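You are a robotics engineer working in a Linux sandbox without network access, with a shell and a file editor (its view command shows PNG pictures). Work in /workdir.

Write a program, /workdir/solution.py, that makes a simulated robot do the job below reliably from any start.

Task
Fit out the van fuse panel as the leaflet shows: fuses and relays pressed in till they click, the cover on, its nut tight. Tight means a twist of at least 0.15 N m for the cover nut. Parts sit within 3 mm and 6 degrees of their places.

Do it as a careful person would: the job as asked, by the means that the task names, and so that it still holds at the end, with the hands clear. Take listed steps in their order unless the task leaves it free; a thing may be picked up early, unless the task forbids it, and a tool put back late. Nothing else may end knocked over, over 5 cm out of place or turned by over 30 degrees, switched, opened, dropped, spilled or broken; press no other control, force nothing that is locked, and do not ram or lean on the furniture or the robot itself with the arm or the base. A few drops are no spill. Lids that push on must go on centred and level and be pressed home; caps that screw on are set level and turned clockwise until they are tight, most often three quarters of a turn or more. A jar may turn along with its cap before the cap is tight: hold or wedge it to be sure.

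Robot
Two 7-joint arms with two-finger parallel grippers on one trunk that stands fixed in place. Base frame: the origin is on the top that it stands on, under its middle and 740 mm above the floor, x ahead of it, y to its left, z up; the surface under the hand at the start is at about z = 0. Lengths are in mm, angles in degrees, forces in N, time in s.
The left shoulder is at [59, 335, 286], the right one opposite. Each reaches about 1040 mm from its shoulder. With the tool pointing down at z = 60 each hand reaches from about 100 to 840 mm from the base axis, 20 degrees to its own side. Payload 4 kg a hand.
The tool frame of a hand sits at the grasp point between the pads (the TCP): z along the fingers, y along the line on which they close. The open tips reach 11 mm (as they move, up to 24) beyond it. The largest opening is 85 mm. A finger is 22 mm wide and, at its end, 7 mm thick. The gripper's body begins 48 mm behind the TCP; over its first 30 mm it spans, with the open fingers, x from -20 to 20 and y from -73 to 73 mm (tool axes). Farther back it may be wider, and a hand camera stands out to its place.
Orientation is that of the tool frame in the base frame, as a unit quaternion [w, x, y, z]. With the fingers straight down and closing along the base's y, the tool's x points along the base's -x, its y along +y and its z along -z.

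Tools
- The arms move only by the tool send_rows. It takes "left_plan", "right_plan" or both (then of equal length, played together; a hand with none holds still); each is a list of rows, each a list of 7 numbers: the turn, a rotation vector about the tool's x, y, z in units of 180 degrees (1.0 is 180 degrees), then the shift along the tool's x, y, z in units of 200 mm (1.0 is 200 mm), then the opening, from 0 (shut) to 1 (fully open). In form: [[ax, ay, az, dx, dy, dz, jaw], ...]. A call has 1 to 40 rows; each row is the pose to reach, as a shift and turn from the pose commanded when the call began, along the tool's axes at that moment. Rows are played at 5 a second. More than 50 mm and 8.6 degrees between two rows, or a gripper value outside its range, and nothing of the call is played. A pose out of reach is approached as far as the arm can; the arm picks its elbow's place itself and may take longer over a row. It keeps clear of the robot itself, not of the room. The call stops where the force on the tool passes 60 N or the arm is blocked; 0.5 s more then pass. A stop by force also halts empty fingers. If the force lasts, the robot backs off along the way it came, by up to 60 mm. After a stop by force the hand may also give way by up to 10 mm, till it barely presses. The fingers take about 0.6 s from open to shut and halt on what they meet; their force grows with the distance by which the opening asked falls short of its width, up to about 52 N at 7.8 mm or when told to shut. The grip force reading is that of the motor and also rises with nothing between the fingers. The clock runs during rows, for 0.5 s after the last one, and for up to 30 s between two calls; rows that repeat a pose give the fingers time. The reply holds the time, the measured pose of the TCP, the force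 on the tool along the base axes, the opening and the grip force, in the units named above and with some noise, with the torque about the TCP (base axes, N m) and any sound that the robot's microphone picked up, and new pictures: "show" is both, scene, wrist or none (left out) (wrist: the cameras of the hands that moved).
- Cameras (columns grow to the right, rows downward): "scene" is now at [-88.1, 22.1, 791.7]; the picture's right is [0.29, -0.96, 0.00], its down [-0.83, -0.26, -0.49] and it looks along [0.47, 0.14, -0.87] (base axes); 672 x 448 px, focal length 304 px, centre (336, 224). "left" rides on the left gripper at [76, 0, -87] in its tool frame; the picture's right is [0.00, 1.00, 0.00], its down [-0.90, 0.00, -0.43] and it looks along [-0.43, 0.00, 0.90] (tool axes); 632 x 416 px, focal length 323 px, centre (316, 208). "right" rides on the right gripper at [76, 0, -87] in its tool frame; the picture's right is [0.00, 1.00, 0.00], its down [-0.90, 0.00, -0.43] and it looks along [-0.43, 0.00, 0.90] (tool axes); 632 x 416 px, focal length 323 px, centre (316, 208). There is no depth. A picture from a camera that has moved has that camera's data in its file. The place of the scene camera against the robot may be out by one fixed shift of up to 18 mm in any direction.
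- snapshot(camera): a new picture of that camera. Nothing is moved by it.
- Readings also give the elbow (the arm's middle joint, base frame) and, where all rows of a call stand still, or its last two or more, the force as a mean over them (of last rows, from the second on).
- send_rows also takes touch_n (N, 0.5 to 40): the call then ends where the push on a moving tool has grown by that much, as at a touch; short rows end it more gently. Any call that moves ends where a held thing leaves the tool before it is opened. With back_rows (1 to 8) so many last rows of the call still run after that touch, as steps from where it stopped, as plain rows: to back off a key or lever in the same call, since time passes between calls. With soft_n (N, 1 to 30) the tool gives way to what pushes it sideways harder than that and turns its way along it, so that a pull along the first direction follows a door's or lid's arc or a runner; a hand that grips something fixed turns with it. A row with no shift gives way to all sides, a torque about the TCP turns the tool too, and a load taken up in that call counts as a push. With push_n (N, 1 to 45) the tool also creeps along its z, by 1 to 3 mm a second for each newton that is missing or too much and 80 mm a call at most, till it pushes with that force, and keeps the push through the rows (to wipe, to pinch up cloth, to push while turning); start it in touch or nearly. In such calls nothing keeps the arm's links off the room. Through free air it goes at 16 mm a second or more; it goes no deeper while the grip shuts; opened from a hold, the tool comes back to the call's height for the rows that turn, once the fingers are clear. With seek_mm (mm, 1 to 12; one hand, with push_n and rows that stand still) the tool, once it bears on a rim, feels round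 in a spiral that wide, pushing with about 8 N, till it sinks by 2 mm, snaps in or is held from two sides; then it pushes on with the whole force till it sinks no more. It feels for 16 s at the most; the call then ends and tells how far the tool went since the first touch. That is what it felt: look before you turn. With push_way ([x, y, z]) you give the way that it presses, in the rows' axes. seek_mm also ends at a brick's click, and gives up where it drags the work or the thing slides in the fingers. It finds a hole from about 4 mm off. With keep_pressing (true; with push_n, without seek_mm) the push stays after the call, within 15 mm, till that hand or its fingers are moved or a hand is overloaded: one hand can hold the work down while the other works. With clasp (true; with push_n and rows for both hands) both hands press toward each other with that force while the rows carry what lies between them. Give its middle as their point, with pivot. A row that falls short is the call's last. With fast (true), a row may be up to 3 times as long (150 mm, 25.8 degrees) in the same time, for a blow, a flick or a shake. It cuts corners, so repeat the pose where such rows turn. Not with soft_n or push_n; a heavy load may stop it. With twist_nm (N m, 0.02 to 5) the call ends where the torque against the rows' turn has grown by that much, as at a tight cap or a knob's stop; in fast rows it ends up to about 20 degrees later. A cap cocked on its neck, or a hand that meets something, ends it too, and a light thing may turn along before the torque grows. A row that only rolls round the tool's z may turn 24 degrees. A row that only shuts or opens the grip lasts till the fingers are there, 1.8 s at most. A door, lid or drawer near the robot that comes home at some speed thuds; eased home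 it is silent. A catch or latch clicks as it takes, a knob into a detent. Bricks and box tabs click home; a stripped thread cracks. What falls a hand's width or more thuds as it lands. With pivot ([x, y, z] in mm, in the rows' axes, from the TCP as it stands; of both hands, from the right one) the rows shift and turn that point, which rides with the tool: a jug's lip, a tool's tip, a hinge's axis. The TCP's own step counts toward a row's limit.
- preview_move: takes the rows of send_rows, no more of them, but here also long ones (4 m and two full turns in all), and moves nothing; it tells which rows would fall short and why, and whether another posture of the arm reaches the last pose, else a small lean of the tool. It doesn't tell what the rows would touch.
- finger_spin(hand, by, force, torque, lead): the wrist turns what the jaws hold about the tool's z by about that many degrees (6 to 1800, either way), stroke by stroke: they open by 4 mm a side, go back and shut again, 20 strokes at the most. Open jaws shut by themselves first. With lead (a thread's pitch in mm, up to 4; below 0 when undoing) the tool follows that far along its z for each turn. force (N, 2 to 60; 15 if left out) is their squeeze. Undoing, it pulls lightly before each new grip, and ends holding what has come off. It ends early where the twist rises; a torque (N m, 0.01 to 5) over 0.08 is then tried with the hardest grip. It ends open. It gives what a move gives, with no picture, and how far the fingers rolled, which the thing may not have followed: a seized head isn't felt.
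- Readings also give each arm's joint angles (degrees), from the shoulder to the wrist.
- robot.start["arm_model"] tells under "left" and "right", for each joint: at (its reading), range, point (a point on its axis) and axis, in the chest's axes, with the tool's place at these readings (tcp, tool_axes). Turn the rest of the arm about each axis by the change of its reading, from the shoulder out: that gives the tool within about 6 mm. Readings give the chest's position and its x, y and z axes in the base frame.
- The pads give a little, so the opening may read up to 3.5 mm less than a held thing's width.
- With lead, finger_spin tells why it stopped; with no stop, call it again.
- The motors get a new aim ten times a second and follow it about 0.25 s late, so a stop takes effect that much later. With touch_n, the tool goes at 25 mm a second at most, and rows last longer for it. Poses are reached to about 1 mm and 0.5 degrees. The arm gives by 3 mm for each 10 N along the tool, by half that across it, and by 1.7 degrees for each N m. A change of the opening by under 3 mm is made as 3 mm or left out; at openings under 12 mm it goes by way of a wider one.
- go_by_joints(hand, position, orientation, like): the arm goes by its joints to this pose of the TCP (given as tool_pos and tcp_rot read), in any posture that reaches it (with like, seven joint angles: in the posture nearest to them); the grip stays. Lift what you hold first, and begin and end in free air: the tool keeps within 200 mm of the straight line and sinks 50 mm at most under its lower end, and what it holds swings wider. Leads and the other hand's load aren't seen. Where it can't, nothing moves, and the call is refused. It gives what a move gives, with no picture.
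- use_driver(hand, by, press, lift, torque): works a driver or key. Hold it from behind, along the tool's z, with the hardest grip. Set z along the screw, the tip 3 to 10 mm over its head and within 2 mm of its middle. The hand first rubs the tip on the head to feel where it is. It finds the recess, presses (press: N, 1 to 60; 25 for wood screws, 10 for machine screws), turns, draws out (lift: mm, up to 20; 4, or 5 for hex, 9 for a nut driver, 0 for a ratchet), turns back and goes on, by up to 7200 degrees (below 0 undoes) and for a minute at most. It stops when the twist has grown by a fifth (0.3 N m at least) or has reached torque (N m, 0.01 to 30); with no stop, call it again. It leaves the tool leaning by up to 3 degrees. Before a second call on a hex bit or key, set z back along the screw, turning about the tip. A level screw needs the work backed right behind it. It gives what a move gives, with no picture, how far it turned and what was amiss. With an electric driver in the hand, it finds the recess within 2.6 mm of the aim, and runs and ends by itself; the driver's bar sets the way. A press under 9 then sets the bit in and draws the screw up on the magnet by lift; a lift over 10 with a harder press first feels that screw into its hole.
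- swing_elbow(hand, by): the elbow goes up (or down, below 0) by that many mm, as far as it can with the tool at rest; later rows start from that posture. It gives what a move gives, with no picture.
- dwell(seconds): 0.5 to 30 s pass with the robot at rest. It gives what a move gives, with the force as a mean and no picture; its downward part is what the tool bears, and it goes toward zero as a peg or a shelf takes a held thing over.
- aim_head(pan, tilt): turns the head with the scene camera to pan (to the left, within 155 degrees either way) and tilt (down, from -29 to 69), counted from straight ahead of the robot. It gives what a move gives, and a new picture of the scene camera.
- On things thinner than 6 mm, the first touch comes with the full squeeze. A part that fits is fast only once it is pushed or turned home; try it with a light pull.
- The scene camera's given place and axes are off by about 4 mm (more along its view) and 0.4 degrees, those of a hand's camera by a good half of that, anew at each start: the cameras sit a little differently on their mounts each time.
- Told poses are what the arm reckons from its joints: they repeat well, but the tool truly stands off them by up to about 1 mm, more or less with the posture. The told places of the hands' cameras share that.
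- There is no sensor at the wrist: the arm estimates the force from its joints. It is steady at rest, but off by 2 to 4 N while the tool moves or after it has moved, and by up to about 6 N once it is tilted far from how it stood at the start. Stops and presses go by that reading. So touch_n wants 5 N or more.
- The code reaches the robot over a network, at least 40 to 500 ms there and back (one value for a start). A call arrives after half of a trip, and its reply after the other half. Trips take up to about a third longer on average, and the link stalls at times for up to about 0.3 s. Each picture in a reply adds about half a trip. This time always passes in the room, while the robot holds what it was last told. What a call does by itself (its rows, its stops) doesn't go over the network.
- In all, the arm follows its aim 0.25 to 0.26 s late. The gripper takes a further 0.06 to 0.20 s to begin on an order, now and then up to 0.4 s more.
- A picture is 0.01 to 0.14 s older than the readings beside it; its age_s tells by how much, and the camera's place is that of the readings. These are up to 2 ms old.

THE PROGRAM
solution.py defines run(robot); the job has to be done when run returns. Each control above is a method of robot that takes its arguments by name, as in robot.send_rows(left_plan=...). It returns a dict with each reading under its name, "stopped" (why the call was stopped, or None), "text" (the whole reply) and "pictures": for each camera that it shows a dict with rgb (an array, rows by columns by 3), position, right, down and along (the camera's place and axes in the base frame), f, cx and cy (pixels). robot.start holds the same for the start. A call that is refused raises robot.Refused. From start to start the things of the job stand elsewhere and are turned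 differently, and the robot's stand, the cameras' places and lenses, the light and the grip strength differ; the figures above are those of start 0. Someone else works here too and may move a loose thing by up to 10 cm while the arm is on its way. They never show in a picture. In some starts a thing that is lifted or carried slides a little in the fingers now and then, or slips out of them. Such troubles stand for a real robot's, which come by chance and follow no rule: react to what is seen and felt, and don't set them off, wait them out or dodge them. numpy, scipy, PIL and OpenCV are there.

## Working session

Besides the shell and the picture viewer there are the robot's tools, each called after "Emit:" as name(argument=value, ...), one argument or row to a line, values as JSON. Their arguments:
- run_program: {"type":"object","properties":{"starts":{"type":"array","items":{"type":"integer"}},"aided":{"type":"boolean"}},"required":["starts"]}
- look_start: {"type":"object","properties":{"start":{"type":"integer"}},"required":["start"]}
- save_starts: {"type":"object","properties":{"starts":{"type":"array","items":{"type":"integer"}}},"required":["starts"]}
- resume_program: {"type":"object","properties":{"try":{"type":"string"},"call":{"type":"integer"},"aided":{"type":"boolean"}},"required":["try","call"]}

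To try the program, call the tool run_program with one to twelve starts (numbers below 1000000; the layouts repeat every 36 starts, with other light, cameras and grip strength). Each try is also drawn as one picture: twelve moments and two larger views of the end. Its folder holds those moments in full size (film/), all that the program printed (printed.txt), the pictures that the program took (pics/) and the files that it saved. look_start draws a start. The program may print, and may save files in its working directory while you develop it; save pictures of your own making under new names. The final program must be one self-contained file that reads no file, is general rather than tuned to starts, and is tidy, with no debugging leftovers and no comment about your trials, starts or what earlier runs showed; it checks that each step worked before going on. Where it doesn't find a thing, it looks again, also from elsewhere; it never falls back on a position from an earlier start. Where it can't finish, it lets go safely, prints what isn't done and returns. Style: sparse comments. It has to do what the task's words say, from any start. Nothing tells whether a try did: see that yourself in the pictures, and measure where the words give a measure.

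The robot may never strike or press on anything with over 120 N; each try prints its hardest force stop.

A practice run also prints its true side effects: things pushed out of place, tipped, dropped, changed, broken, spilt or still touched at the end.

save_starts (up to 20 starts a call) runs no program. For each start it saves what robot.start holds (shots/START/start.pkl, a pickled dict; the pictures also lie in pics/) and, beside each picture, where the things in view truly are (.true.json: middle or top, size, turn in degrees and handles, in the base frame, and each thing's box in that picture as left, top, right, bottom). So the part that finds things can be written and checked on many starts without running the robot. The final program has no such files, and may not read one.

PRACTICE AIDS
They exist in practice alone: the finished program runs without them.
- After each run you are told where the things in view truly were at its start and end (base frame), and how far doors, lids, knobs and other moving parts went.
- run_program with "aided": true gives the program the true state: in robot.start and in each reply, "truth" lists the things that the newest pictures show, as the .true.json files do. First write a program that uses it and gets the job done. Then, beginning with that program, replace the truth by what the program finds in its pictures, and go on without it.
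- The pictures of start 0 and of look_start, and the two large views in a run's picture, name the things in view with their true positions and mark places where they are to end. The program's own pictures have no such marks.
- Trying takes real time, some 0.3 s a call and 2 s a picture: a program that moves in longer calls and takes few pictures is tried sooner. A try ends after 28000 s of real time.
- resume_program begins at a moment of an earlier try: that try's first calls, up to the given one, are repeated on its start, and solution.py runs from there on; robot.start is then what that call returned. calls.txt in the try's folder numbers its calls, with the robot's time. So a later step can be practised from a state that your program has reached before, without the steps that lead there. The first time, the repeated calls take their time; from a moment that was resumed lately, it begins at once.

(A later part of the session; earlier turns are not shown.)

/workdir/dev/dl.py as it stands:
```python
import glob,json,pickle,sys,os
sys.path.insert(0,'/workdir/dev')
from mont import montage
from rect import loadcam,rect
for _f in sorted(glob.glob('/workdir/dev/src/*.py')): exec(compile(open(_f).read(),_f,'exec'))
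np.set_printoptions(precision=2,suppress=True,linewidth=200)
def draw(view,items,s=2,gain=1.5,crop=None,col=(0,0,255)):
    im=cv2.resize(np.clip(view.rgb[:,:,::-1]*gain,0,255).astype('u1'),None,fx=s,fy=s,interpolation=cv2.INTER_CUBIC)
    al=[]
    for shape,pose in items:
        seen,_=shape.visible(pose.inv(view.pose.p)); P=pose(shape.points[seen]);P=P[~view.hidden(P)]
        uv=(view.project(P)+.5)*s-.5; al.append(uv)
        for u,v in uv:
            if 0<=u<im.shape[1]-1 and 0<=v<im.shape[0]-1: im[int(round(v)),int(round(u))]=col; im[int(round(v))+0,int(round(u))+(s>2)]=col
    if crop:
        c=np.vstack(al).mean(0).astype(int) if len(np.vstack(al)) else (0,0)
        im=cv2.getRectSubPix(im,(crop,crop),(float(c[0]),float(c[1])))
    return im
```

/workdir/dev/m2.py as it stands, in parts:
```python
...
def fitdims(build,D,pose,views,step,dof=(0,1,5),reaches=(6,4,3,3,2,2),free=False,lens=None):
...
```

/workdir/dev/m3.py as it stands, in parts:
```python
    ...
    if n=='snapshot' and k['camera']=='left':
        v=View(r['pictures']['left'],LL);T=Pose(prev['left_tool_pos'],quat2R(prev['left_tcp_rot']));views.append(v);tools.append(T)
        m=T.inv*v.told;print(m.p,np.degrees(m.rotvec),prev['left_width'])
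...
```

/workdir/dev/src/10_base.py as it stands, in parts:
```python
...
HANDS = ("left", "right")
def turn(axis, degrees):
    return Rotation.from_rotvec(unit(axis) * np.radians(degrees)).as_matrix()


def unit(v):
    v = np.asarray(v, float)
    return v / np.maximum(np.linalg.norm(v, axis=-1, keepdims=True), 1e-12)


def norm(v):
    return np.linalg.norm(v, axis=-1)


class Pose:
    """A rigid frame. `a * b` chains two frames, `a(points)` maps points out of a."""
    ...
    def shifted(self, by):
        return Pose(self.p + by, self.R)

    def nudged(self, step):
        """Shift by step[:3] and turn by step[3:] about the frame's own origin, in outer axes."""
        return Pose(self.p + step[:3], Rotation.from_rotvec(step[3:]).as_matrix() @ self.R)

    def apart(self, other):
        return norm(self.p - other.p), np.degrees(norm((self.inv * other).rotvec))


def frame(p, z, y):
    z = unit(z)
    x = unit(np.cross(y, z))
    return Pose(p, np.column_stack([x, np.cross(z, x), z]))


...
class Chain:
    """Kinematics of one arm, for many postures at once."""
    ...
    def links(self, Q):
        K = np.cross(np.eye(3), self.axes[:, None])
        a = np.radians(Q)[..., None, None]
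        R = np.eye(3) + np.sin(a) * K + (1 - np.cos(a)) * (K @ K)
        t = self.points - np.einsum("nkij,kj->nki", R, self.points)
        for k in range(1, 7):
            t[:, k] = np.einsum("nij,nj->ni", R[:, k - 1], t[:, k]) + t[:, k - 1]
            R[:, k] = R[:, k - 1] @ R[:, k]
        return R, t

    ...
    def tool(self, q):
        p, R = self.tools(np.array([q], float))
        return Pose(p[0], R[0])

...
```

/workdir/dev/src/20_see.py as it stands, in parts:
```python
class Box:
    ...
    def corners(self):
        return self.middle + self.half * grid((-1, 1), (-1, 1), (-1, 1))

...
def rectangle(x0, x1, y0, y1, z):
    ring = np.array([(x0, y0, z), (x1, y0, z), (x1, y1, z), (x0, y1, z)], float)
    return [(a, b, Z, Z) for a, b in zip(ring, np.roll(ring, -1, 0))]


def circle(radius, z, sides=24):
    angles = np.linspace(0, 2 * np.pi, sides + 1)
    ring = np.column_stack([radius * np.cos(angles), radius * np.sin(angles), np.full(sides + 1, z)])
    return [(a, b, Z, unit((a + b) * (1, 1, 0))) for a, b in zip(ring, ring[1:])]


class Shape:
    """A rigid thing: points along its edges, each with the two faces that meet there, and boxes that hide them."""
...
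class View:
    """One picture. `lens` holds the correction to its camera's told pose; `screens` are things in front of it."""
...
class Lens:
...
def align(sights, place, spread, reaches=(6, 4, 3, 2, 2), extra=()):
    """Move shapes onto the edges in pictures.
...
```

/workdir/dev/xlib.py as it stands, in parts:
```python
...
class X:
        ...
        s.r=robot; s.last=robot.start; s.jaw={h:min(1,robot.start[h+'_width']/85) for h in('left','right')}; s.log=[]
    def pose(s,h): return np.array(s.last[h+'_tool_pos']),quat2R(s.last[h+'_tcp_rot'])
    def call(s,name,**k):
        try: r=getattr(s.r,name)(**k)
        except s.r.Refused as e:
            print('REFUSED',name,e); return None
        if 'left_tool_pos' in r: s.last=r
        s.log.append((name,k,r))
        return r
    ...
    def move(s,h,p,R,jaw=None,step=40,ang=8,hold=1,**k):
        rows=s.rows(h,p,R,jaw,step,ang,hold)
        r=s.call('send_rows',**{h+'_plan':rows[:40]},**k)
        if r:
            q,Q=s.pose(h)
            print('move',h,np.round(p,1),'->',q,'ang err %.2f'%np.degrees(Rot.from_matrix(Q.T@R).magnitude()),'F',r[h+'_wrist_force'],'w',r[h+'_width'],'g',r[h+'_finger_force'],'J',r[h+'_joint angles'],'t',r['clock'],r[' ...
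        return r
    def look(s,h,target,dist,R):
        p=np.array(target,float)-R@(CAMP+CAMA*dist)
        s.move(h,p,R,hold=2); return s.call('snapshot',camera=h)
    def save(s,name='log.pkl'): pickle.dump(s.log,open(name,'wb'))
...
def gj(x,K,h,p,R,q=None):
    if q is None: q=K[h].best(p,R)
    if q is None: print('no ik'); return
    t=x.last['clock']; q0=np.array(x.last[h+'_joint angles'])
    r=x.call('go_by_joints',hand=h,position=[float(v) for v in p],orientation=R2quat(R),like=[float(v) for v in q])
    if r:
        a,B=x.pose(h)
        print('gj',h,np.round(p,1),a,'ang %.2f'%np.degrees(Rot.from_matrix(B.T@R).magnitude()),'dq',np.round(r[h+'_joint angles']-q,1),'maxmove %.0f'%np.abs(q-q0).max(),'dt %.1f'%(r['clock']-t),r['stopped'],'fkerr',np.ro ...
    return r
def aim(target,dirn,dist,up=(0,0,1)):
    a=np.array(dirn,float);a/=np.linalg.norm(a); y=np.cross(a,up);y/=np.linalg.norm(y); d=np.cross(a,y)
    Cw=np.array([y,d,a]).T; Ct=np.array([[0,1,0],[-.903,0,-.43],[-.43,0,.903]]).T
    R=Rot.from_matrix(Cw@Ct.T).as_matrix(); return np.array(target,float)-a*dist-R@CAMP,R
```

```bash
cd /workdir/dev; cat > src/30_models.py <<'E'


class Model:
    """What is known of a kind of thing: its look, the room it takes, and its body."""

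    def __init__(self, edges, solids, step, room=None):
        self.shape, self.room = Shape(edges, solids, step), room or solids
        self.coarse = Shape(edges, solids, 2.5 * step)
        self.body = solids[0] if solids else self.room[0]
        self.corners = np.vstack([box.corners() for box in self.room])


def plug_model(thick, wide, tall, pin_rows, pin_span, pin_length):
    """A fuse or relay: z runs from the pins to the head, from the body's foot; x is across the pins' flat side."""
    body = Box((-thick / 2, -wide / 2, 0), (thick / 2, wide / 2, tall))
    pins = [Box((x - 0.4, s * pin_span[0], -pin_length), (x + 0.4, s * pin_span[1], 0))
            for x in pin_rows for s in (-1, 1)]
    edges = list(body.edges()) + [e for pin in pins for e in pin.edges() if norm(e[1] - e[0]) > 2 and e[0][2] < 0]
    model = Model(edges, [body] + pins, 1.5)
    model.pin_length = pin_length
    return model


# The panel's frame: on the table under the stud, x away from the terminals, y away from the label.
BOARD_TOP, LEDGE, POCKET_FLOOR, BLOCK_TOP, STUD_TOP = 12.0, 26.0, 30.0, 34.0, 78.0
FUSE_SLOTS, RELAY_SLOTS = (-72, -48, -24, 24, 48, 72), (-112, 112)


def panel_model():
    board, skirt = Box((-190, -70, 0), (170, 60, BOARD_TOP)), Box((-141.8, -29.7, BOARD_TOP), (141.8, 29.7, LEDGE))
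    stud = Box((-3, -3, BLOCK_TOP), (3, 3, STUD_TOP))
    edges = rectangle(-136.4, 136.4, -24.5, 24.5, BLOCK_TOP) + list(skirt.edges())
    edges += rectangle(-189.8, 169.8, -69.8, 59.8, BOARD_TOP - 0.6) + rectangle(-135.2, 135.2, -62.2, -33.9, BOARD_TOP)
    for x in FUSE_SLOTS:
        edges += rectangle(x - 5.1, x + 5.1, -15, 15, BLOCK_TOP)
    for x in RELAY_SLOTS:
        edges += rectangle(x - 14.65, x + 14.65, -14.65, 14.65, BLOCK_TOP)
        for slit in (x - 8, x + 8):
            edges += rectangle(slit - 1.3, slit + 1.3, -11.2, 11.2, POCKET_FLOOR)
    rims = [Box((-136.4, s * 15, LEDGE), (136.4, s * 24.5, BLOCK_TOP)) for s in (-1, 1)]
    terminals = Box((-178, -25, BOARD_TOP), (-142, 25, 32))
    solids = [Box((-136.4, -24.5, LEDGE), (136.4, 24.5, POCKET_FLOOR)), skirt, stud, terminals] + rims
    return Model(edges, solids, 3, [board, skirt, Box((-136.5, -24.5, 0), (136.5, 24.5, BLOCK_TOP)), stud, terminals])


def slab_model(length, width, height, step=4):
    box = Box((-length / 2, -width / 2, 0), (length / 2, width / 2, height))
    return Model(list(box.edges()), [box], step)


def nut_model():
    foot = [(a, b, -Z, side) for a, b, _, side in circle(12.2, 0)]
    hole = [(a, b, Z, Z) for a, b, _, _ in circle(3.3, 14, 10)]
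    slices = [Box((-a, -b, 0), (a, b, 14)) for a, b in ((12.2, 4), (10.6, 8), (8, 10.6), (4, 12.2))]
    model = Model(circle(12.1, 14) + foot + hole, [], 1.5, slices)
    model.body = Box((-12.2, -12.2, 0), (12.2, 12.2, 14))
    return model


def cover_model():
    hole = [(a, b, Z, Z) for a, b, _, _ in circle(3.6, 36, 16)]
    return Model(rectangle(-140, 140, -28, 28, 36) + hole * 3, [], 4, [Box((-140, -28, 0), (140, 28, 36))])


PANEL, NUT, COVER = panel_model(), nut_model(), cover_model()
FUSE = plug_model(8.9, 29.1, 21.3, (0,), (4.45, 12.5), 12.7)
RELAY = plug_model(28, 28, 25, (-8, 8), (3.9, 10.3), 11)
FUSE_HOLDER, RELAY_HOLDER = slab_model(250, 50, 16), slab_model(110, 50, 16)

# The leaflet is a tent: x along its ridge, its front toward -y.
LEAFLET_HALF, LEAFLET_FOOT, LEAFLET_TOP = 210, 96, 265

# The hand, in its tool frame.
MOUNT = Pose((75.65, 0, -86.9), np.column_stack([Y, turn(Y, -25.45) @ -X, turn(Y, -25.45) @ Z]))
FULL_OPEN = 85.2


def tip_reach(opening):
    return -32.6 + np.sqrt(57.15 ** 2 - (opening / 2 - 5.8) ** 2)


def hand_boxes(opening):
    half, tip = opening / 2, tip_reach(opening)
    boxes = []
    for s in (-1, 1):
        boxes += [Box((-11, s * half, tip - 37.5), (11, s * (half + 7.5), tip)),
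                  Box((-11, s * half, tip - 37.5), (11, s * (half + 13.5), tip - 5.5)),
                  Box((-19.5, s * half, tip - 54), (19.5, s * (half + 19), tip - 37)),
                  Box((-14, s * half, tip - 56), (14, s * (half + 33), tip - 41)),
                  Box((-19.5, s * half / 3, tip - 72), (19.5, s * min(half + 45, 75), tip - 54))]
    return boxes + [Box((-20, -64 - half / 4, -92), (20, 64 + half / 4, -48)), Box((-57, -19, -132), (-30, 19, -80)),
                    Box((-39, -39, -150), (39, 39, -86))]


def hand_balls(opening):
    half, tip = opening / 2, tip_reach(opening)
    balls = [(0, 0, -72, 38), (0, 0, -110, 44), (0, 0, -150, 43), (0, 0, -195, 42), (0, 0, -240, 42),
             (-42, 0, -105, 33), (80, 0, -97, 23), (52, 0, -113, 14), (52, 0, -157, 22)]
    for s in (-1, 1):
        balls += [(0, s * (half + 5), tip - 8, 13), (0, s * (half + 7), tip - 26, 15), (0, s * (half + 16), tip - 49, 22),
                  (0, s * (44 + half / 4), -68, 26), (52, s * 30, -157, 22)]
    return np.array(balls, float)


def pads_shape(opening):
    half, tip, edges = opening / 2, tip_reach(opening), []
    for s in (-1, 1):
        lines = [((-11, 0, -23), (-11, 0, -5)), ((-6, 0, 0), (6, 0, 0)), ((11, 1.3, -35), (11, 1.3, -5)),
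                 ((11, 6.5, -35), (11, 6.5, -5)), ((11, 2, -36), (11, 6, -36)), ((10, 2, -1), (10, 5.5, -1))]
        edges += [(*((np.array(end) + (0, half, tip)) * (1, s, 1) for end in line), unit(X - Z), unit(Z - X))
                  for line in lines]
    return Shape(edges, [], 1)


# Joint, share of the way to the next joint, and radius of the balls that fill an arm.
ARM_BALLS = [(0, 0.2, 50), (0, 0.6, 52), (1, 0, 64), (1, 0.3, 54), (1, 0.6, 48), (2, 0, 48), (2, 0.35, 48),
             (2, 0.7, 54), (3, 0, 63), (3, 0.3, 52), (3, 0.55, 44), (3, 0.8, 42), (4, 0, 42), (4, 0.5, 46), (5, 0, 52)]
E
cat > src/40_room.py <<'E'


class Failed(Exception):
    """A step didn't work out; it may be tried again."""


class Thing:
    def __init__(self, name, model, pose):
        self.name, self.model, self.pose = name, model, pose

    @property
    def middle(self):
        return self.pose(self.model.body.middle)

    def blocks(self):
        return [(self.pose * Pose(box.middle), box.half, 0) for box in self.model.room]


def rod(a, b, radius):
    a, b = np.array(a, float), np.array(b, float)
    return frame((a + b) / 2, b - a, Y), np.array([0, 0, norm(b - a) / 2]), radius


TRUNK = [rod((0, 0, 0), (0, 0, 35), 48), rod((-3, 0, 100), (-160, 0, 755), 24), rod((-150, 0, 790), (-105, 0, 795), 70),
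         (Pose((-33, 0, 88)), np.array([105, 28, 13]), 1)]


class Room:
    """Rounded boxes that the arms must keep off, and the table."""

    def __init__(self, blocks):
        self.p, self.R = np.array([b[0].p for b in blocks]), np.array([b[0].R for b in blocks])
        self.half, self.round = np.array([b[1] for b in blocks], float), np.array([b[2] for b in blocks], float)
        self.extent = np.einsum("bij,bj->bi", np.abs(self.R), self.half) + self.round[:, None]

    def gap(self, points, horizon=100):
        """Distance from each point to the nearest box, up to the horizon."""
        spots = points.reshape(-1, 3)
        gap = np.full(len(spots), float(horizon))
        x, y, z = np.ascontiguousarray(spots.T)
        for p, R, half, radius, extent in zip(self.p, self.R, self.half, self.round, self.extent + horizon):
            near = np.flatnonzero((z < p[2] + extent[2]) & (np.abs(x - p[0]) < extent[0]) & (np.abs(y - p[1]) < extent[1]))
            if len(near):
                out = np.abs((spots[near] - p) @ R) - half
                gap[near] = np.minimum(gap[near], norm(np.maximum(out, 0)) + np.minimum(out.max(1), 0) - radius)
        return gap.reshape(points.shape[:-1])


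def ball_gap(a, b):
    """Least distance between two sets of balls (x, y, z, radius), for each set along the leading axes."""
    square = (a[..., :3] ** 2).sum(-1)[..., None] + (b[..., :3] ** 2).sum(-1)[..., None, :] \
        - 2 * a[..., :3] @ np.swapaxes(b[..., :3], -1, -2)
    return (np.sqrt(np.maximum(square, 0)) - a[..., None, 3] - b[..., None, :, 3]).min((-1, -2))


class Arm:
    def __init__(self, start, name):
        self.name, self.chain, self.lens = name, Chain(start, name), Lens()
        points = self.chain.points
        self.ball_links = [k for k, _, _ in ARM_BALLS]
        self.ball_homes = np.array([(*(points[k] + s * (points[k + 1] - points[k])), r) for k, s, r in ARM_BALLS])
        self.foot = rod(points[0] * (1, 1, 0), points[0], 53)
        self.held = None
        self.read(start)
        self.aim, self.jaw = self.pose, min(self.width, FULL_OPEN)

    def read(self, reply):
        w, *v = reply[self.name + "_tcp_rot"]
        self.pose = Pose(reply[self.name + "_tool_pos"], Rotation.from_quat([*v, w]).as_matrix())
        self.q, self.width = np.array(reply[self.name + "_joint angles"], float), reply[self.name + "_width"]
        self.force = np.array(reply[self.name + "_wrist_force"], float)

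    def balls(self, Q, opening=None, load=None):
        """The arm's balls, from the shoulder out, then the hand's and those of what it carries."""
        R, t = self.chain.links(np.atleast_2d(Q))
        hand = hand_balls(self.width if opening is None else opening)
        if load is not None:
            hand = np.vstack([hand, load])
        homes = np.vstack([self.ball_homes[:, :3], self.chain.home(hand[:, :3])])
        links = self.ball_links + [6] * len(hand)
        centres = np.einsum("nkij,kj->nki", R[:, links], homes) + t[:, links]
        radii = np.broadcast_to(np.r_[self.ball_homes[:, 3], hand[:, 3]][:, None], (*centres.shape[:2], 1))
        return np.concatenate([centres, radii], 2)

    def load(self):
        if self.held is None:
            return None
        thing, grip = self.held
        body = thing.model.body
        radius = 4 + norm(np.sort(body.half)[:2] if thing.model is COVER else body.half)
        spots = body.middle + X * np.linspace(-112, 112, 9)[:, None] if thing.model is COVER else [body.middle * 0.5]
        return np.array([(*grip(spot), radius) for spot in spots])


ARM_END = len(ARM_BALLS)
WRIST_END = ARM_END + 9


def posture_gap(arm, Q, room, other, opening=None, load=None, fingers=True):
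    """Clearance of postures from the room, the table, the other arm's balls and the arm's own lower links."""
    balls = arm.balls(Q, opening, load)
    if not fingers:
        balls = balls[:, :WRIST_END]
    moving = balls[:, 3:]
    gap = (np.minimum(room.gap(moving[..., :3]), moving[..., 2]) - moving[..., 3]).min(1)
    gap = np.minimum(gap, ball_gap(balls[:, ARM_END - 1:], balls[:, :6]))
    return np.minimum(gap, ball_gap(balls[:, 2:], other)) if other is not None else gap


def find_path(chain, start, goal, gap, margin, rng, tries=250):
    """Joint waypoints from start to goal along which gap(Q) keeps the margin, or what it has at the ends."""
    ends = np.array([start, goal])
    end_gaps = gap(ends)

    def free(a, b):
        Q = np.linspace(a, b, int(np.abs(a - b)[:4].sum() / 2 + np.abs(a - b)[4:].sum() / 6) + 2)
        eased = end_gaps - 1 + 0.5 * np.abs(Q[:, None] - ends).max(2)
        return Q, gap(Q) >= np.minimum(margin, eased.min(1))

    def grow(tree, parents, target):
        nearest = int(norm((np.array(tree) - target) * (1, 1, 1, 1, 0.5, 0.5, 0.2)).argmin())
        Q, good = free(tree[nearest], target)
        count = len(Q) if good.all() else int(good.argmin()) - 2
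        if count < 3 and not good.all():
            return None
        tree.append(Q[count - 1])
        parents.append(nearest)
        return good.all()

    def branch(tree, parents):
        index, nodes = len(tree) - 1, []
        while index is not None:
            nodes.append(tree[index])
            index = parents[index]
        return nodes

    if free(start, goal)[1].all():
        return [start, goal]
    sides, path = [([start], [None]), ([goal], [None])], None
    for k in range(tries):
        one, other = sides[k % 2], sides[1 - k % 2]
        target = start + rng.random() * (goal - start) + rng.normal(size=7) * (12 + 70 * k / tries)
        target = np.clip(target, chain.limits[:, 0] + 5, chain.limits[:, 1] - 5)
        if grow(*one, target) is not None and grow(*other, one[0][-1]):
            path = branch(*sides[0])[::-1] + branch(*sides[1])[1:]
            break
    for _ in range(40 if path else 0):
        (i, s), (j, t) = [divmod(v, 1) for v in np.sort(rng.random(2)) * (len(path) - 1)]
        i, j = int(i), int(j)
        a, b = path[i] + s * (path[i + 1] - path[i]), path[j] + t * (path[j + 1] - path[j])
        if j > i and free(a, b)[1].all():
            path = path[:i + 1] + [a, b] + path[j + 1:]
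    kept = [0]
    while path and kept[-1] < len(path) - 1:
        i = kept[-1]
        kept.append(next((j for j in range(len(path) - 1, i + 1, -1) if free(path[i], path[j])[1].all()), i + 1))
    return path and [path[i] for i in kept]
E
cat > src/50_drive.py <<'E'


class Driver:
    """The robot's calls, with a record of where the arms are and of what stands round them."""

    def __init__(self, robot):
        self.robot, self.rng = robot, np.random.default_rng(0)
        self.arms = [Arm(robot.start, name) for name in HANDS]
        self.head = Lens()
        self.things, self.walls, self.panel = [], [], None
        self.heard = ""

    def other(self, arm):
        return self.arms[1 - self.arms.index(arm)]

    def room(self, without=()):
        held = [arm.held[0] for arm in self.arms if arm.held]
        blocks = [b for thing in self.things if thing not in without and thing not in held for b in thing.blocks()]
        return Room(TRUNK + [arm.foot for arm in self.arms] + self.walls + blocks)

    def call(self, control, **arguments):
        try:
            reply = getattr(self.robot, control)(**arguments)
        except self.robot.Refused as refusal:
            raise Failed(f"{control} was refused: {refusal}") from None
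        if "left_tool_pos" in reply:
            for arm in self.arms:
                arm.read(reply)
        self.heard = reply["text"]
        return reply

    def view(self, picture, arm=None):
        if arm is None:
            return View(picture, self.head)
        view = View(picture, arm.lens)
        view.tool = Pose(arm.pose.p, view.told.R @ MOUNT.R.T)
        view.told = view.tool * MOUNT
        view.screens = [(view.tool, hand_boxes(arm.width)[:10], 1)]
        return view

    def look(self, arm):
        return self.view(self.call("snapshot", camera=arm.name)["pictures"][arm.name], arm)

    def move(self, arm, *poses, jaw=None, step=25, hold=1, **options):
        """Go straight through the poses; the jaw takes its new opening from the first row on."""
        if jaw is not None:
            arm.jaw = float(np.clip(jaw, 0, FULL_OPEN))
        origin, last, way = arm.aim, arm.aim, []
        for pose in poses or [arm.aim]:
            far, angle = last.apart(pose)
            change = np.r_[pose.p - last.p, Pose(R=pose.R @ last.R.T).rotvec]
            count = int(max(1, np.ceil(far / step), np.ceil(angle / 6)))
            way += [last.nudged(change * k / count) for k in range(1, count + 1)]
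            last = pose
        local = [origin.inv * pose for pose in way + way[-1:] * hold]
        rows = [[*(pose.rotvec / np.pi).tolist(), *(pose.p / 200).tolist(), arm.jaw / FULL_OPEN] for pose in local]
        reply = self.call("send_rows", **{arm.name + "_plan": rows}, **options)
        far, angle = arm.pose.apart(last)
        loaded = norm(arm.force) > 8
        arm.aim = last
        if reply["stopped"] or (far > 2.5 or angle > 2) and not loaded:
            arm.aim = min(way, key=lambda pose: norm(pose.p - arm.pose.p))
            if reply["stopped"] is None or "row's line" not in reply["stopped"]:
                arm.aim = arm.pose
            else:
                line = unit(last.p - origin.p)
                arm.aim = arm.aim.shifted(line * (line @ (arm.pose.p - arm.aim.p)))
        return reply

    def swing(self, arm, q, target=None):
        """Go by the joints to a posture, in legs short enough to keep near the straight line."""
        legs = [q]
        while legs:
            p = arm.chain.tools(np.linspace(arm.q, legs[-1], 15))[0]
            line = p[-1] - p[0]
            stray = norm(p - p[0] - np.clip((p - p[0]) @ line / max(line @ line, 1), 0, 1)[:, None] * line).max()
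            if stray > 120 or p[:, 2].min() < min(p[0, 2], p[-1, 2]) - 25:
                legs.append((arm.q + legs[-1]) / 2)
                continue
            leg = legs.pop()
            pose = target if target is not None and not legs else arm.chain.tool(leg)
            x, y, z, w = Rotation.from_matrix(pose.R).as_quat().tolist()
            reply = self.call("go_by_joints", hand=arm.name, position=pose.p.tolist(), orientation=[w, x, y, z],
                              like=leg.tolist())
            arm.aim = pose
            if reply["stopped"] or arm.pose.apart(pose)[0] > 5:
                arm.aim = arm.pose
                raise Failed(f"the {arm.name} arm didn't get through: {reply['stopped']}")

    def route(self, arm, q, margin=20):
        room, load = self.room(), arm.load()
        other = self.other(arm)
        other = other.balls(other.q, load=other.load())[0]
        return find_path(arm.chain, arm.q, q, lambda Q: posture_gap(arm, Q, room, other, load=load), margin, self.rng)

    def travel(self, arm, q, target=None):
        path = self.route(arm, q)
        if not path:
            raise Failed(f"no way for the {arm.name} arm")
        for waypoint in path[1:-1]:
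            self.swing(arm, waypoint)
        self.swing(arm, path[-1], target)
E
python3 - <<'E'
import sys;sys.path.insert(0,'/workdir/dev')
from m2 import *
print(np.degrees(MOUNT.rotvec), tip_reach(0),tip_reach(9),tip_reach(29),tip_reach(85.2))
# pad dims with the camera's world offset removed
from xlib import quat2R
log=pickle.load(open('/workdir/runs/005_start3/log.pkl','rb'))
views=[View(r['pictures']['left'],LL) for n,k,r in log if n=='snapshot' and k['camera']=='left'][:2]
tools=[v.told*MOUNT.inv for v in views]
def pads(d):
    e=[];h=42.6
    for s in(-1,1):
        P=lambda x,y,z:np.array([x,s*(h+y),z])
        e+=[(P(d['xf'],0,-12),P(d['xf'],0,6)),(P(-6,0,d['t']),P(6,0,d['t'])),(P(d['xn'],d['g0'],-24),P(d['xn'],d['g0'],6)),(P(d['xn'],d['g1'],-24),P(d['xn'],d['g1'],6)),
            (P(d['xn'],2,d['b']),P(d['xn'],6,d['b'])),(P(d['xn']-1,2,d['c']),P(d['xn']-1,5.5,d['c']))]
    return [(a,b,unit([1,0,-1]),unit([-1,0,1])) for a,b in e],[]
ims=fitdims(pads,dict(xf=-11,xn=11,t=11.5,g0=1.3,g1=6.4,b=-25.5,c=10.5),tools,views,1,dof=(0,1,2),reaches=(4,4,3,2,2))
print(tools[0].p)
for reach in [(6,4,3,2,2)]:
    S=pads_shape(85.2);v=views[0]
    x,sh=align([(S,v)],lambda x:[(MOUNT*Pose([0,0,6]).nudged(x)).inv],[2,2,4,.005,.005,.008],reach);print(x[:3],np.degrees(x[3:]),sh,LL.fix.p,np.degrees(LL.fix.rotvec))
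E
```

```text
[-19.96 -19.96  88.38] 24.25492502853205 24.535212435064942 23.883913639194652 11.12507861628152
{'xf': -10.6, 'xn': 12.91, 't': 11.54, 'g0': 0.38, 'g1': 5.34, 'b': -27.26, 'c': 7.16} [358.11  28.32  43.49] 179.5 0.06
[358.03  28.17  43.29]
[-0.55  0.19  0.31] [-0.01  0.03  0.3 ] 0.9138629840514094 [-0.38 -0.57  6.38] [-0.12 -0.01  0.25]
```

```bash
cd /workdir; ls; ls dev dev/src; wc -l dev/src/*; cat dev/src/10_base.py dev/src/20_see.py
```

```text
dev
pics
runs
shots
solution.py
start0
view
dev:
dl.py
fix3.pkl
fix3b.pkl
m1.py
m2.py
m3.py
mont.py
rect.py
show.py
src
x1.py
x2.py
x3.py
x4.py
x5.py
x6.py
xlib.py

dev/src:
10_base.py
20_see.py
30_models.py
40_room.py
50_drive.py
  158 dev/src/10_base.py
  163 dev/src/20_see.py
  117 dev/src/30_models.py
  157 dev/src/40_room.py
  102 dev/src/50_drive.py
  697 total
import itertools

import cv2
import numpy as np
from scipy import ndimage
from scipy.spatial.transform import Rotation

X, Y, Z = np.eye(3)
HANDS = ("left", "right")


def turn(axis, degrees):
    return Rotation.from_rotvec(unit(axis) * np.radians(degrees)).as_matrix()


def unit(v):
    v = np.asarray(v, float)
    return v / np.maximum(np.linalg.norm(v, axis=-1, keepdims=True), 1e-12)


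def norm(v):
    return np.linalg.norm(v, axis=-1)


class Pose:
    """A rigid frame. `a * b` chains two frames, `a(points)` maps points out of a."""

    def __init__(self, p=(0, 0, 0), R=np.eye(3)):
        self.p, self.R = np.array(p, float), np.array(R, float)

    def __mul__(self, other):
        return Pose(self(other.p), self.R @ other.R)

    def __call__(self, points):
        return np.asarray(points, float) @ self.R.T + self.p

    @property
    def inv(self):
        return Pose(-self.R.T @ self.p, self.R.T)

    @property
    def rotvec(self):
        return Rotation.from_matrix(self.R).as_rotvec()

    def shifted(self, by):
        return Pose(self.p + by, self.R)

    def nudged(self, step):
        """Shift by step[:3] and turn by step[3:] about the frame's own origin, in outer axes."""
        return Pose(self.p + step[:3], Rotation.from_rotvec(step[3:]).as_matrix() @ self.R)

    def apart(self, other):
        return norm(self.p - other.p), np.degrees(norm((self.inv * other).rotvec))


def frame(p, z, y):
    z = unit(z)
    x = unit(np.cross(y, z))
    return Pose(p, np.column_stack([x, np.cross(z, x), z]))


def flat(x, y, yaw, z=0.0):
    return Pose((x, y, z), turn(Z, yaw))


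def yaw_of(v):
    return np.degrees(np.arctan2(v[1], v[0]))


def grid(*axes):
    return np.stack(np.meshgrid(*axes, indexing="ij"), -1).reshape(-1, len(axes))


class Chain:
    """Kinematics of one arm, for many postures at once."""

    def __init__(self, start, hand):
        model = start["arm_model"][hand]
        chest = Pose(start["chest position"], np.transpose(start["chest axes"]))
        self.limits = np.array(model["range"], float)
        self.points, self.axes = chest(model["point"]), unit(np.array(model["axis"]) @ chest.R.T)
        tool = chest * Pose(model["tcp"], Rotation.from_matrix(np.transpose(model["tool_axes"])).as_matrix())
        R, t = self.links(-np.array([model["at"]]))
        self.home = Pose(t[0, 6], R[0, 6]) * tool
        self.points = np.einsum("kij,kj->ki", R[0], self.points) + t[0]
        self.axes = np.einsum("kij,kj->ki", R[0], self.axes)

    def links(self, Q):
        K = np.cross(np.eye(3), self.axes[:, None])
        a = np.radians(Q)[..., None, None]
        R = np.eye(3) + np.sin(a) * K + (1 - np.cos(a)) * (K @ K)
        t = self.points - np.einsum("nkij,kj->nki", R, self.points)
        for k in range(1, 7):
            t[:, k] = np.einsum("nij,nj->ni", R[:, k - 1], t[:, k]) + t[:, k - 1]
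            R[:, k] = R[:, k - 1] @ R[:, k]
        return R, t

    def tools(self, Q):
        R, t = self.links(Q)
        return R[:, 6] @ self.home.p + t[:, 6], R[:, 6] @ self.home.R

    def tool(self, q):
        p, R = self.tools(np.array([q], float))
        return Pose(p[0], R[0])

    def settle(self, Q, p, rot, steps=5):
        """The nearest postures that put the tool at p, rot, and which of them get there within the limits."""
        Q = np.array(Q, float)
        for step in range(steps + 1):
            R, t = self.links(Q)
            tcp = R[:, 6] @ self.home.p + t[:, 6]
            off = rot @ (R[:, 6] @ self.home.R).transpose(0, 2, 1)
            error = np.hstack([p - tcp, 200 * Rotation.from_matrix(off).as_rotvec()])
            if step == steps:
                break
            axes = np.einsum("nkij,kj->nki", R, self.axes)
            arms = tcp[:, None] - np.einsum("nkij,kj->nki", R, self.points) - t
            J = np.concatenate([np.cross(axes, arms), 200 * axes], 2)
            move = np.degrees(J @ np.linalg.solve(J.transpose(0, 2, 1) @ J + 20 * np.eye(6), error[..., None]))[..., 0]
            Q += move * np.minimum(1, 25 / np.maximum(np.abs(move).max(1, keepdims=True), 1e-9))
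        return Q, (norm(error) < 0.5) & (self.slack(Q) > 0)

    def slack(self, Q):
        return np.minimum(Q - self.limits[:, 0], self.limits[:, 1] - Q).min(-1) - 3

    def postures(self, poses, swivels=np.arange(-90, 91, 18)):
        """Joint angles that reach the poses, and the index of the pose that each one reaches."""
        p, rot = np.array([a.p for a in poses]), np.array([a.R for a in poses])
        shoulder, elbow, wrist = self.points[[1, 3, 5]]
        upper, fore = elbow[2] - shoulder[2], wrist[2] - elbow[2]
        reach = p - (self.home.p[2] - wrist[2]) * rot[:, :, 2] - shoulder
        near = np.flatnonzero((norm(reach) > 235) & (norm(reach) < upper + fore - 8))
        if not len(near):
            return np.zeros((0, 7)), near
        index, swivel, flip, twist = grid(near, swivels, (1, -1), (1, -1)).T
        way, span = unit(reach[index]), norm(reach[index])[:, None]
        side = unit(np.cross(Z, way))
        swivel = np.radians(swivel)[:, None]
        out = np.cos(swivel) * np.cross(way, side) + np.sin(swivel) * side
        along = (upper ** 2 - fore ** 2 + span ** 2) / (2 * span)
        up = unit(along * way + np.sqrt(upper ** 2 - along ** 2) * out)
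        on = unit(span * way - upper * up)
        hinge = unit(np.cross(up, on))
        first = np.stack([np.cross(hinge, up), hinge, up], -1)
        second = np.stack([np.cross(hinge, on), hinge, on], -1)
        last = second.transpose(0, 2, 1) @ rot[index] @ self.home.R.T

        def euler(M, sign):
            return [np.arctan2(sign * M[:, 1, 2], sign * M[:, 0, 2]), sign * np.arccos(np.clip(M[:, 2, 2], -1, 1)),
                    np.arctan2(sign * M[:, 2, 1], -sign * M[:, 2, 0])]

        Q = np.degrees(np.column_stack(euler(first, flip) + [np.arccos((up * on).sum(1))] + euler(last, twist)))
        Q *= np.sign(self.axes.sum(1))
        keep = self.slack(Q) > -4
        if not keep.any():
            return Q[keep], index[keep]
        Q, good = self.settle(Q[keep], p[index[keep]], rot[index[keep]], 3)
        return Q[good], index[keep][good]


class Box:
    def __init__(self, low, high):
        low, high = np.array(low, float), np.array(high, float)
        self.middle, self.half = (low + high) / 2, np.abs(high - low) / 2

    def corners(self):
        return self.middle + self.half * grid((-1, 1), (-1, 1), (-1, 1))

    def skin(self, step):
        points = grid(*[np.linspace(-1, 1, int(np.ceil(2 * h / step)) + 1) for h in self.half])
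        return self.middle + self.half * points[np.abs(points).max(1) == 1]

    def edges(self):
        for k, s, t in itertools.product(range(3), (-1, 1), (-1, 1)):
            a, b, c = np.roll(np.eye(3), -k, 0)
            middle = self.middle + self.half * (s * b + t * c)
            yield middle - self.half * a, middle + self.half * a, s * b, t * c

    def blocks(self, eye, points, grow=0.0):
        """Whether the box cuts the lines from the eye to the points."""
        way = points - eye
        way = np.where(np.abs(way) < 1e-9, 1e-9, way)
        a, b = (self.middle - self.half - grow - eye) / way, (self.middle + self.half + grow - eye) / way
        enter, leave = np.minimum(a, b).max(-1), np.maximum(a, b).min(-1)
        return (enter < leave) & (enter < 1) & (leave > 0)


def rectangle(x0, x1, y0, y1, z):
    ring = np.array([(x0, y0, z), (x1, y0, z), (x1, y1, z), (x0, y1, z)], float)
    return [(a, b, Z, Z) for a, b in zip(ring, np.roll(ring, -1, 0))]


def circle(radius, z, sides=24):
    angles = np.linspace(0, 2 * np.pi, sides + 1)
    ring = np.column_stack([radius * np.cos(angles), radius * np.sin(angles), np.full(sides + 1, z)])
    return [(a, b, Z, unit((a + b) * (1, 1, 0))) for a, b in zip(ring, ring[1:])]


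class Shape:
    """A rigid thing: points along its edges, each with the two faces that meet there, and boxes that hide them."""

    def __init__(self, edges, solids, step):
        self.solids = solids
        rows = []
        for a, b, one, other in edges:
            count = max(1, int(norm(b - a) / step))
            for s in (np.arange(count) + 0.5) / count:
                rows.append((a + s * (b - a), unit(b - a), one, other))
        self.points, self.along, self.one, self.other = np.array(rows, float).transpose(1, 0, 2)

    def visible(self, eye):
        """Which points the eye sees, and which of all lie on the outline."""
        sight = unit(eye - self.points)
        one, other = (sight * self.one).sum(1), (sight * self.other).sum(1)
        outline = np.minimum(one, other) < 0.02
        seen = (np.maximum(one, other) > 0.02) & (outline | (np.minimum(one, other) > 0.2))
        for solid in self.solids:
            seen &= ~solid.blocks(eye, self.points + 0.3 * sight, -0.05)
        return seen, outline


class View:
    """One picture. `lens` holds the correction to its camera's told pose; `screens` are things in front of it."""

    def __init__(self, picture, lens, screens=()):
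        self.rgb = np.asarray(picture["rgb"], np.float32)
        axes = np.column_stack([picture["right"], picture["down"], picture["along"]])
        self.told = Pose(picture["position"], Rotation.from_matrix(axes).as_matrix())
        self.lens, self.screens = lens, list(screens)
        self.f, self.centre = picture["f"], np.array([picture["cx"], picture["cy"]]) - 0.5
        self.size = np.array(self.rgb.shape[1::-1])
        self.tone = cv2.GaussianBlur(np.sqrt(self.rgb + 8), (0, 0), 0.7)

    @property
    def pose(self):
        return self.told * self.lens.fix

    def pixels(self, local):
        return self.centre + self.f * local[..., :2] / np.maximum(local[..., 2:], 1)

    def project(self, points):
        return self.pixels(self.pose.inv(points))

    def inside(self, uv, border=3):
        return ((uv > border) & (uv < self.size - 1 - border)).all(-1)

    def on_plane(self, uv, z):
        uv = (np.asarray(uv, float) - self.centre) / self.f
        way = np.concatenate([uv, np.ones_like(uv[..., :1])], -1) @ self.pose.R.T
        return self.pose.p + way * (z - self.pose.p[2]) / np.minimum(way[..., 2:], -1e-3)

    def hidden(self, points, extra=()):
        hidden = np.zeros(points.shape[:-1], bool)
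        for pose, boxes, grow in self.screens + list(extra):
            eye, local = pose.inv(self.pose.p), pose.inv(points)
            for box in boxes:
                hidden |= box.blocks(eye, local, grow)
        return hidden

    def match(self, shape, local, reach, extra=()):
        """Seek the shape's edges in the picture, across themselves; `local` is its pose in the camera's frame."""
        seen, outline = shape.visible(local.inv.p)
        uv = self.pixels(local(shape.points))
        index = np.flatnonzero(seen & self.inside(uv, reach + 2))
        index = index[~self.hidden((self.pose * local)(shape.points[index]), extra)]
        uv = uv[index]
        along = unit(self.pixels(local(shape.points[index] + 0.1 * shape.along[index])) - uv)
        across = along[:, ::-1] * (1, -1)
        steps = np.arange(-reach - 1, reach + 1.01, 0.5)
        lines = uv[:, None] + steps[:, None] * across[:, None]
        profile = sum(sample(self.tone, lines + s * along[:, None]) for s in (-1, 0, 1)) / 3
        slope = norm(profile[:, 2:] - profile[:, :-2])
        before, here, after = slope[:, :-2], slope[:, 1:-1], slope[:, 2:]
        merit = np.sqrt(here) * (here >= before) * (here >= after) * np.exp(-0.7 * (steps[2:-2] / reach) ** 2)
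        best = np.arange(len(index)), merit.argmax(1)
        a, b, c = before[best], here[best], after[best]
        offset = steps[2:-2][best[1]] + 0.25 * np.clip((c - a) / np.maximum(2 * b - a - c, 1e-6), -1, 1)
        weight = np.clip((b - 0.08) / 0.4, 0, 1) * (merit[best] > 0) * np.where(outline[index], 1, 0.6)
        return index, across, (uv * across).sum(1) + offset, weight


def sample(image, uv):
    spots = uv.reshape(-1, 2).astype(np.float32)
    count = len(spots)
    spots = np.vstack([spots, np.zeros((256 - count % 256, 2), np.float32)]).reshape(-1, 256, 2)
    values = cv2.remap(image, spots, None, cv2.INTER_LINEAR, borderMode=cv2.BORDER_REPLICATE)
    return values.reshape(-1, *image.shape[2:])[:count].reshape(*uv.shape[:-1], *image.shape[2:])


class Lens:
    def __init__(self):
        self.fix = Pose()


def align(sights, place, spread, reaches=(6, 4, 3, 2, 2), extra=()):
    """Move shapes onto the edges in pictures.

    sights: (shape, view) pairs. place(x) gives their poses in the cameras' frames; x starts at zero and is
    expected within `spread`. Returns x and the share of the edge points that were found in place.
    """
    spread = np.asarray(spread, float)
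    x, share = np.zeros(len(spread)), 0.0
    for reach in reaches:
        found = [view.match(shape, local, reach, extra) for (shape, view), local in zip(sights, place(x))]
        weight = np.concatenate([m[3] for m in found])
        if len(weight) < 8:
            return x, 0.0

        def misfit(x):
            return np.concatenate([(view.pixels(local(shape.points[m[0]])) * m[1]).sum(1) - m[2]
                                   for (shape, view), local, m in zip(sights, place(x), found)])

        error = misfit(x)
        J = np.column_stack([(misfit(x + d) - error) * 1e3 for d in np.diag(spread) / 1e3])
        step = np.zeros(len(x))
        for scale in reach * np.array([0.6, 0.4, 0.3, 0.25]):
            w = weight / (1 + ((error + J @ step) / scale) ** 2) ** 2
            step = -np.linalg.solve((J.T * w) @ J + np.eye(len(x)), (J.T * w) @ error + x / spread)
        x = x + step * spread
        share = np.mean(np.minimum(2 * weight, 1) * (np.abs(error + J @ step) < 1))
    return x, share
```

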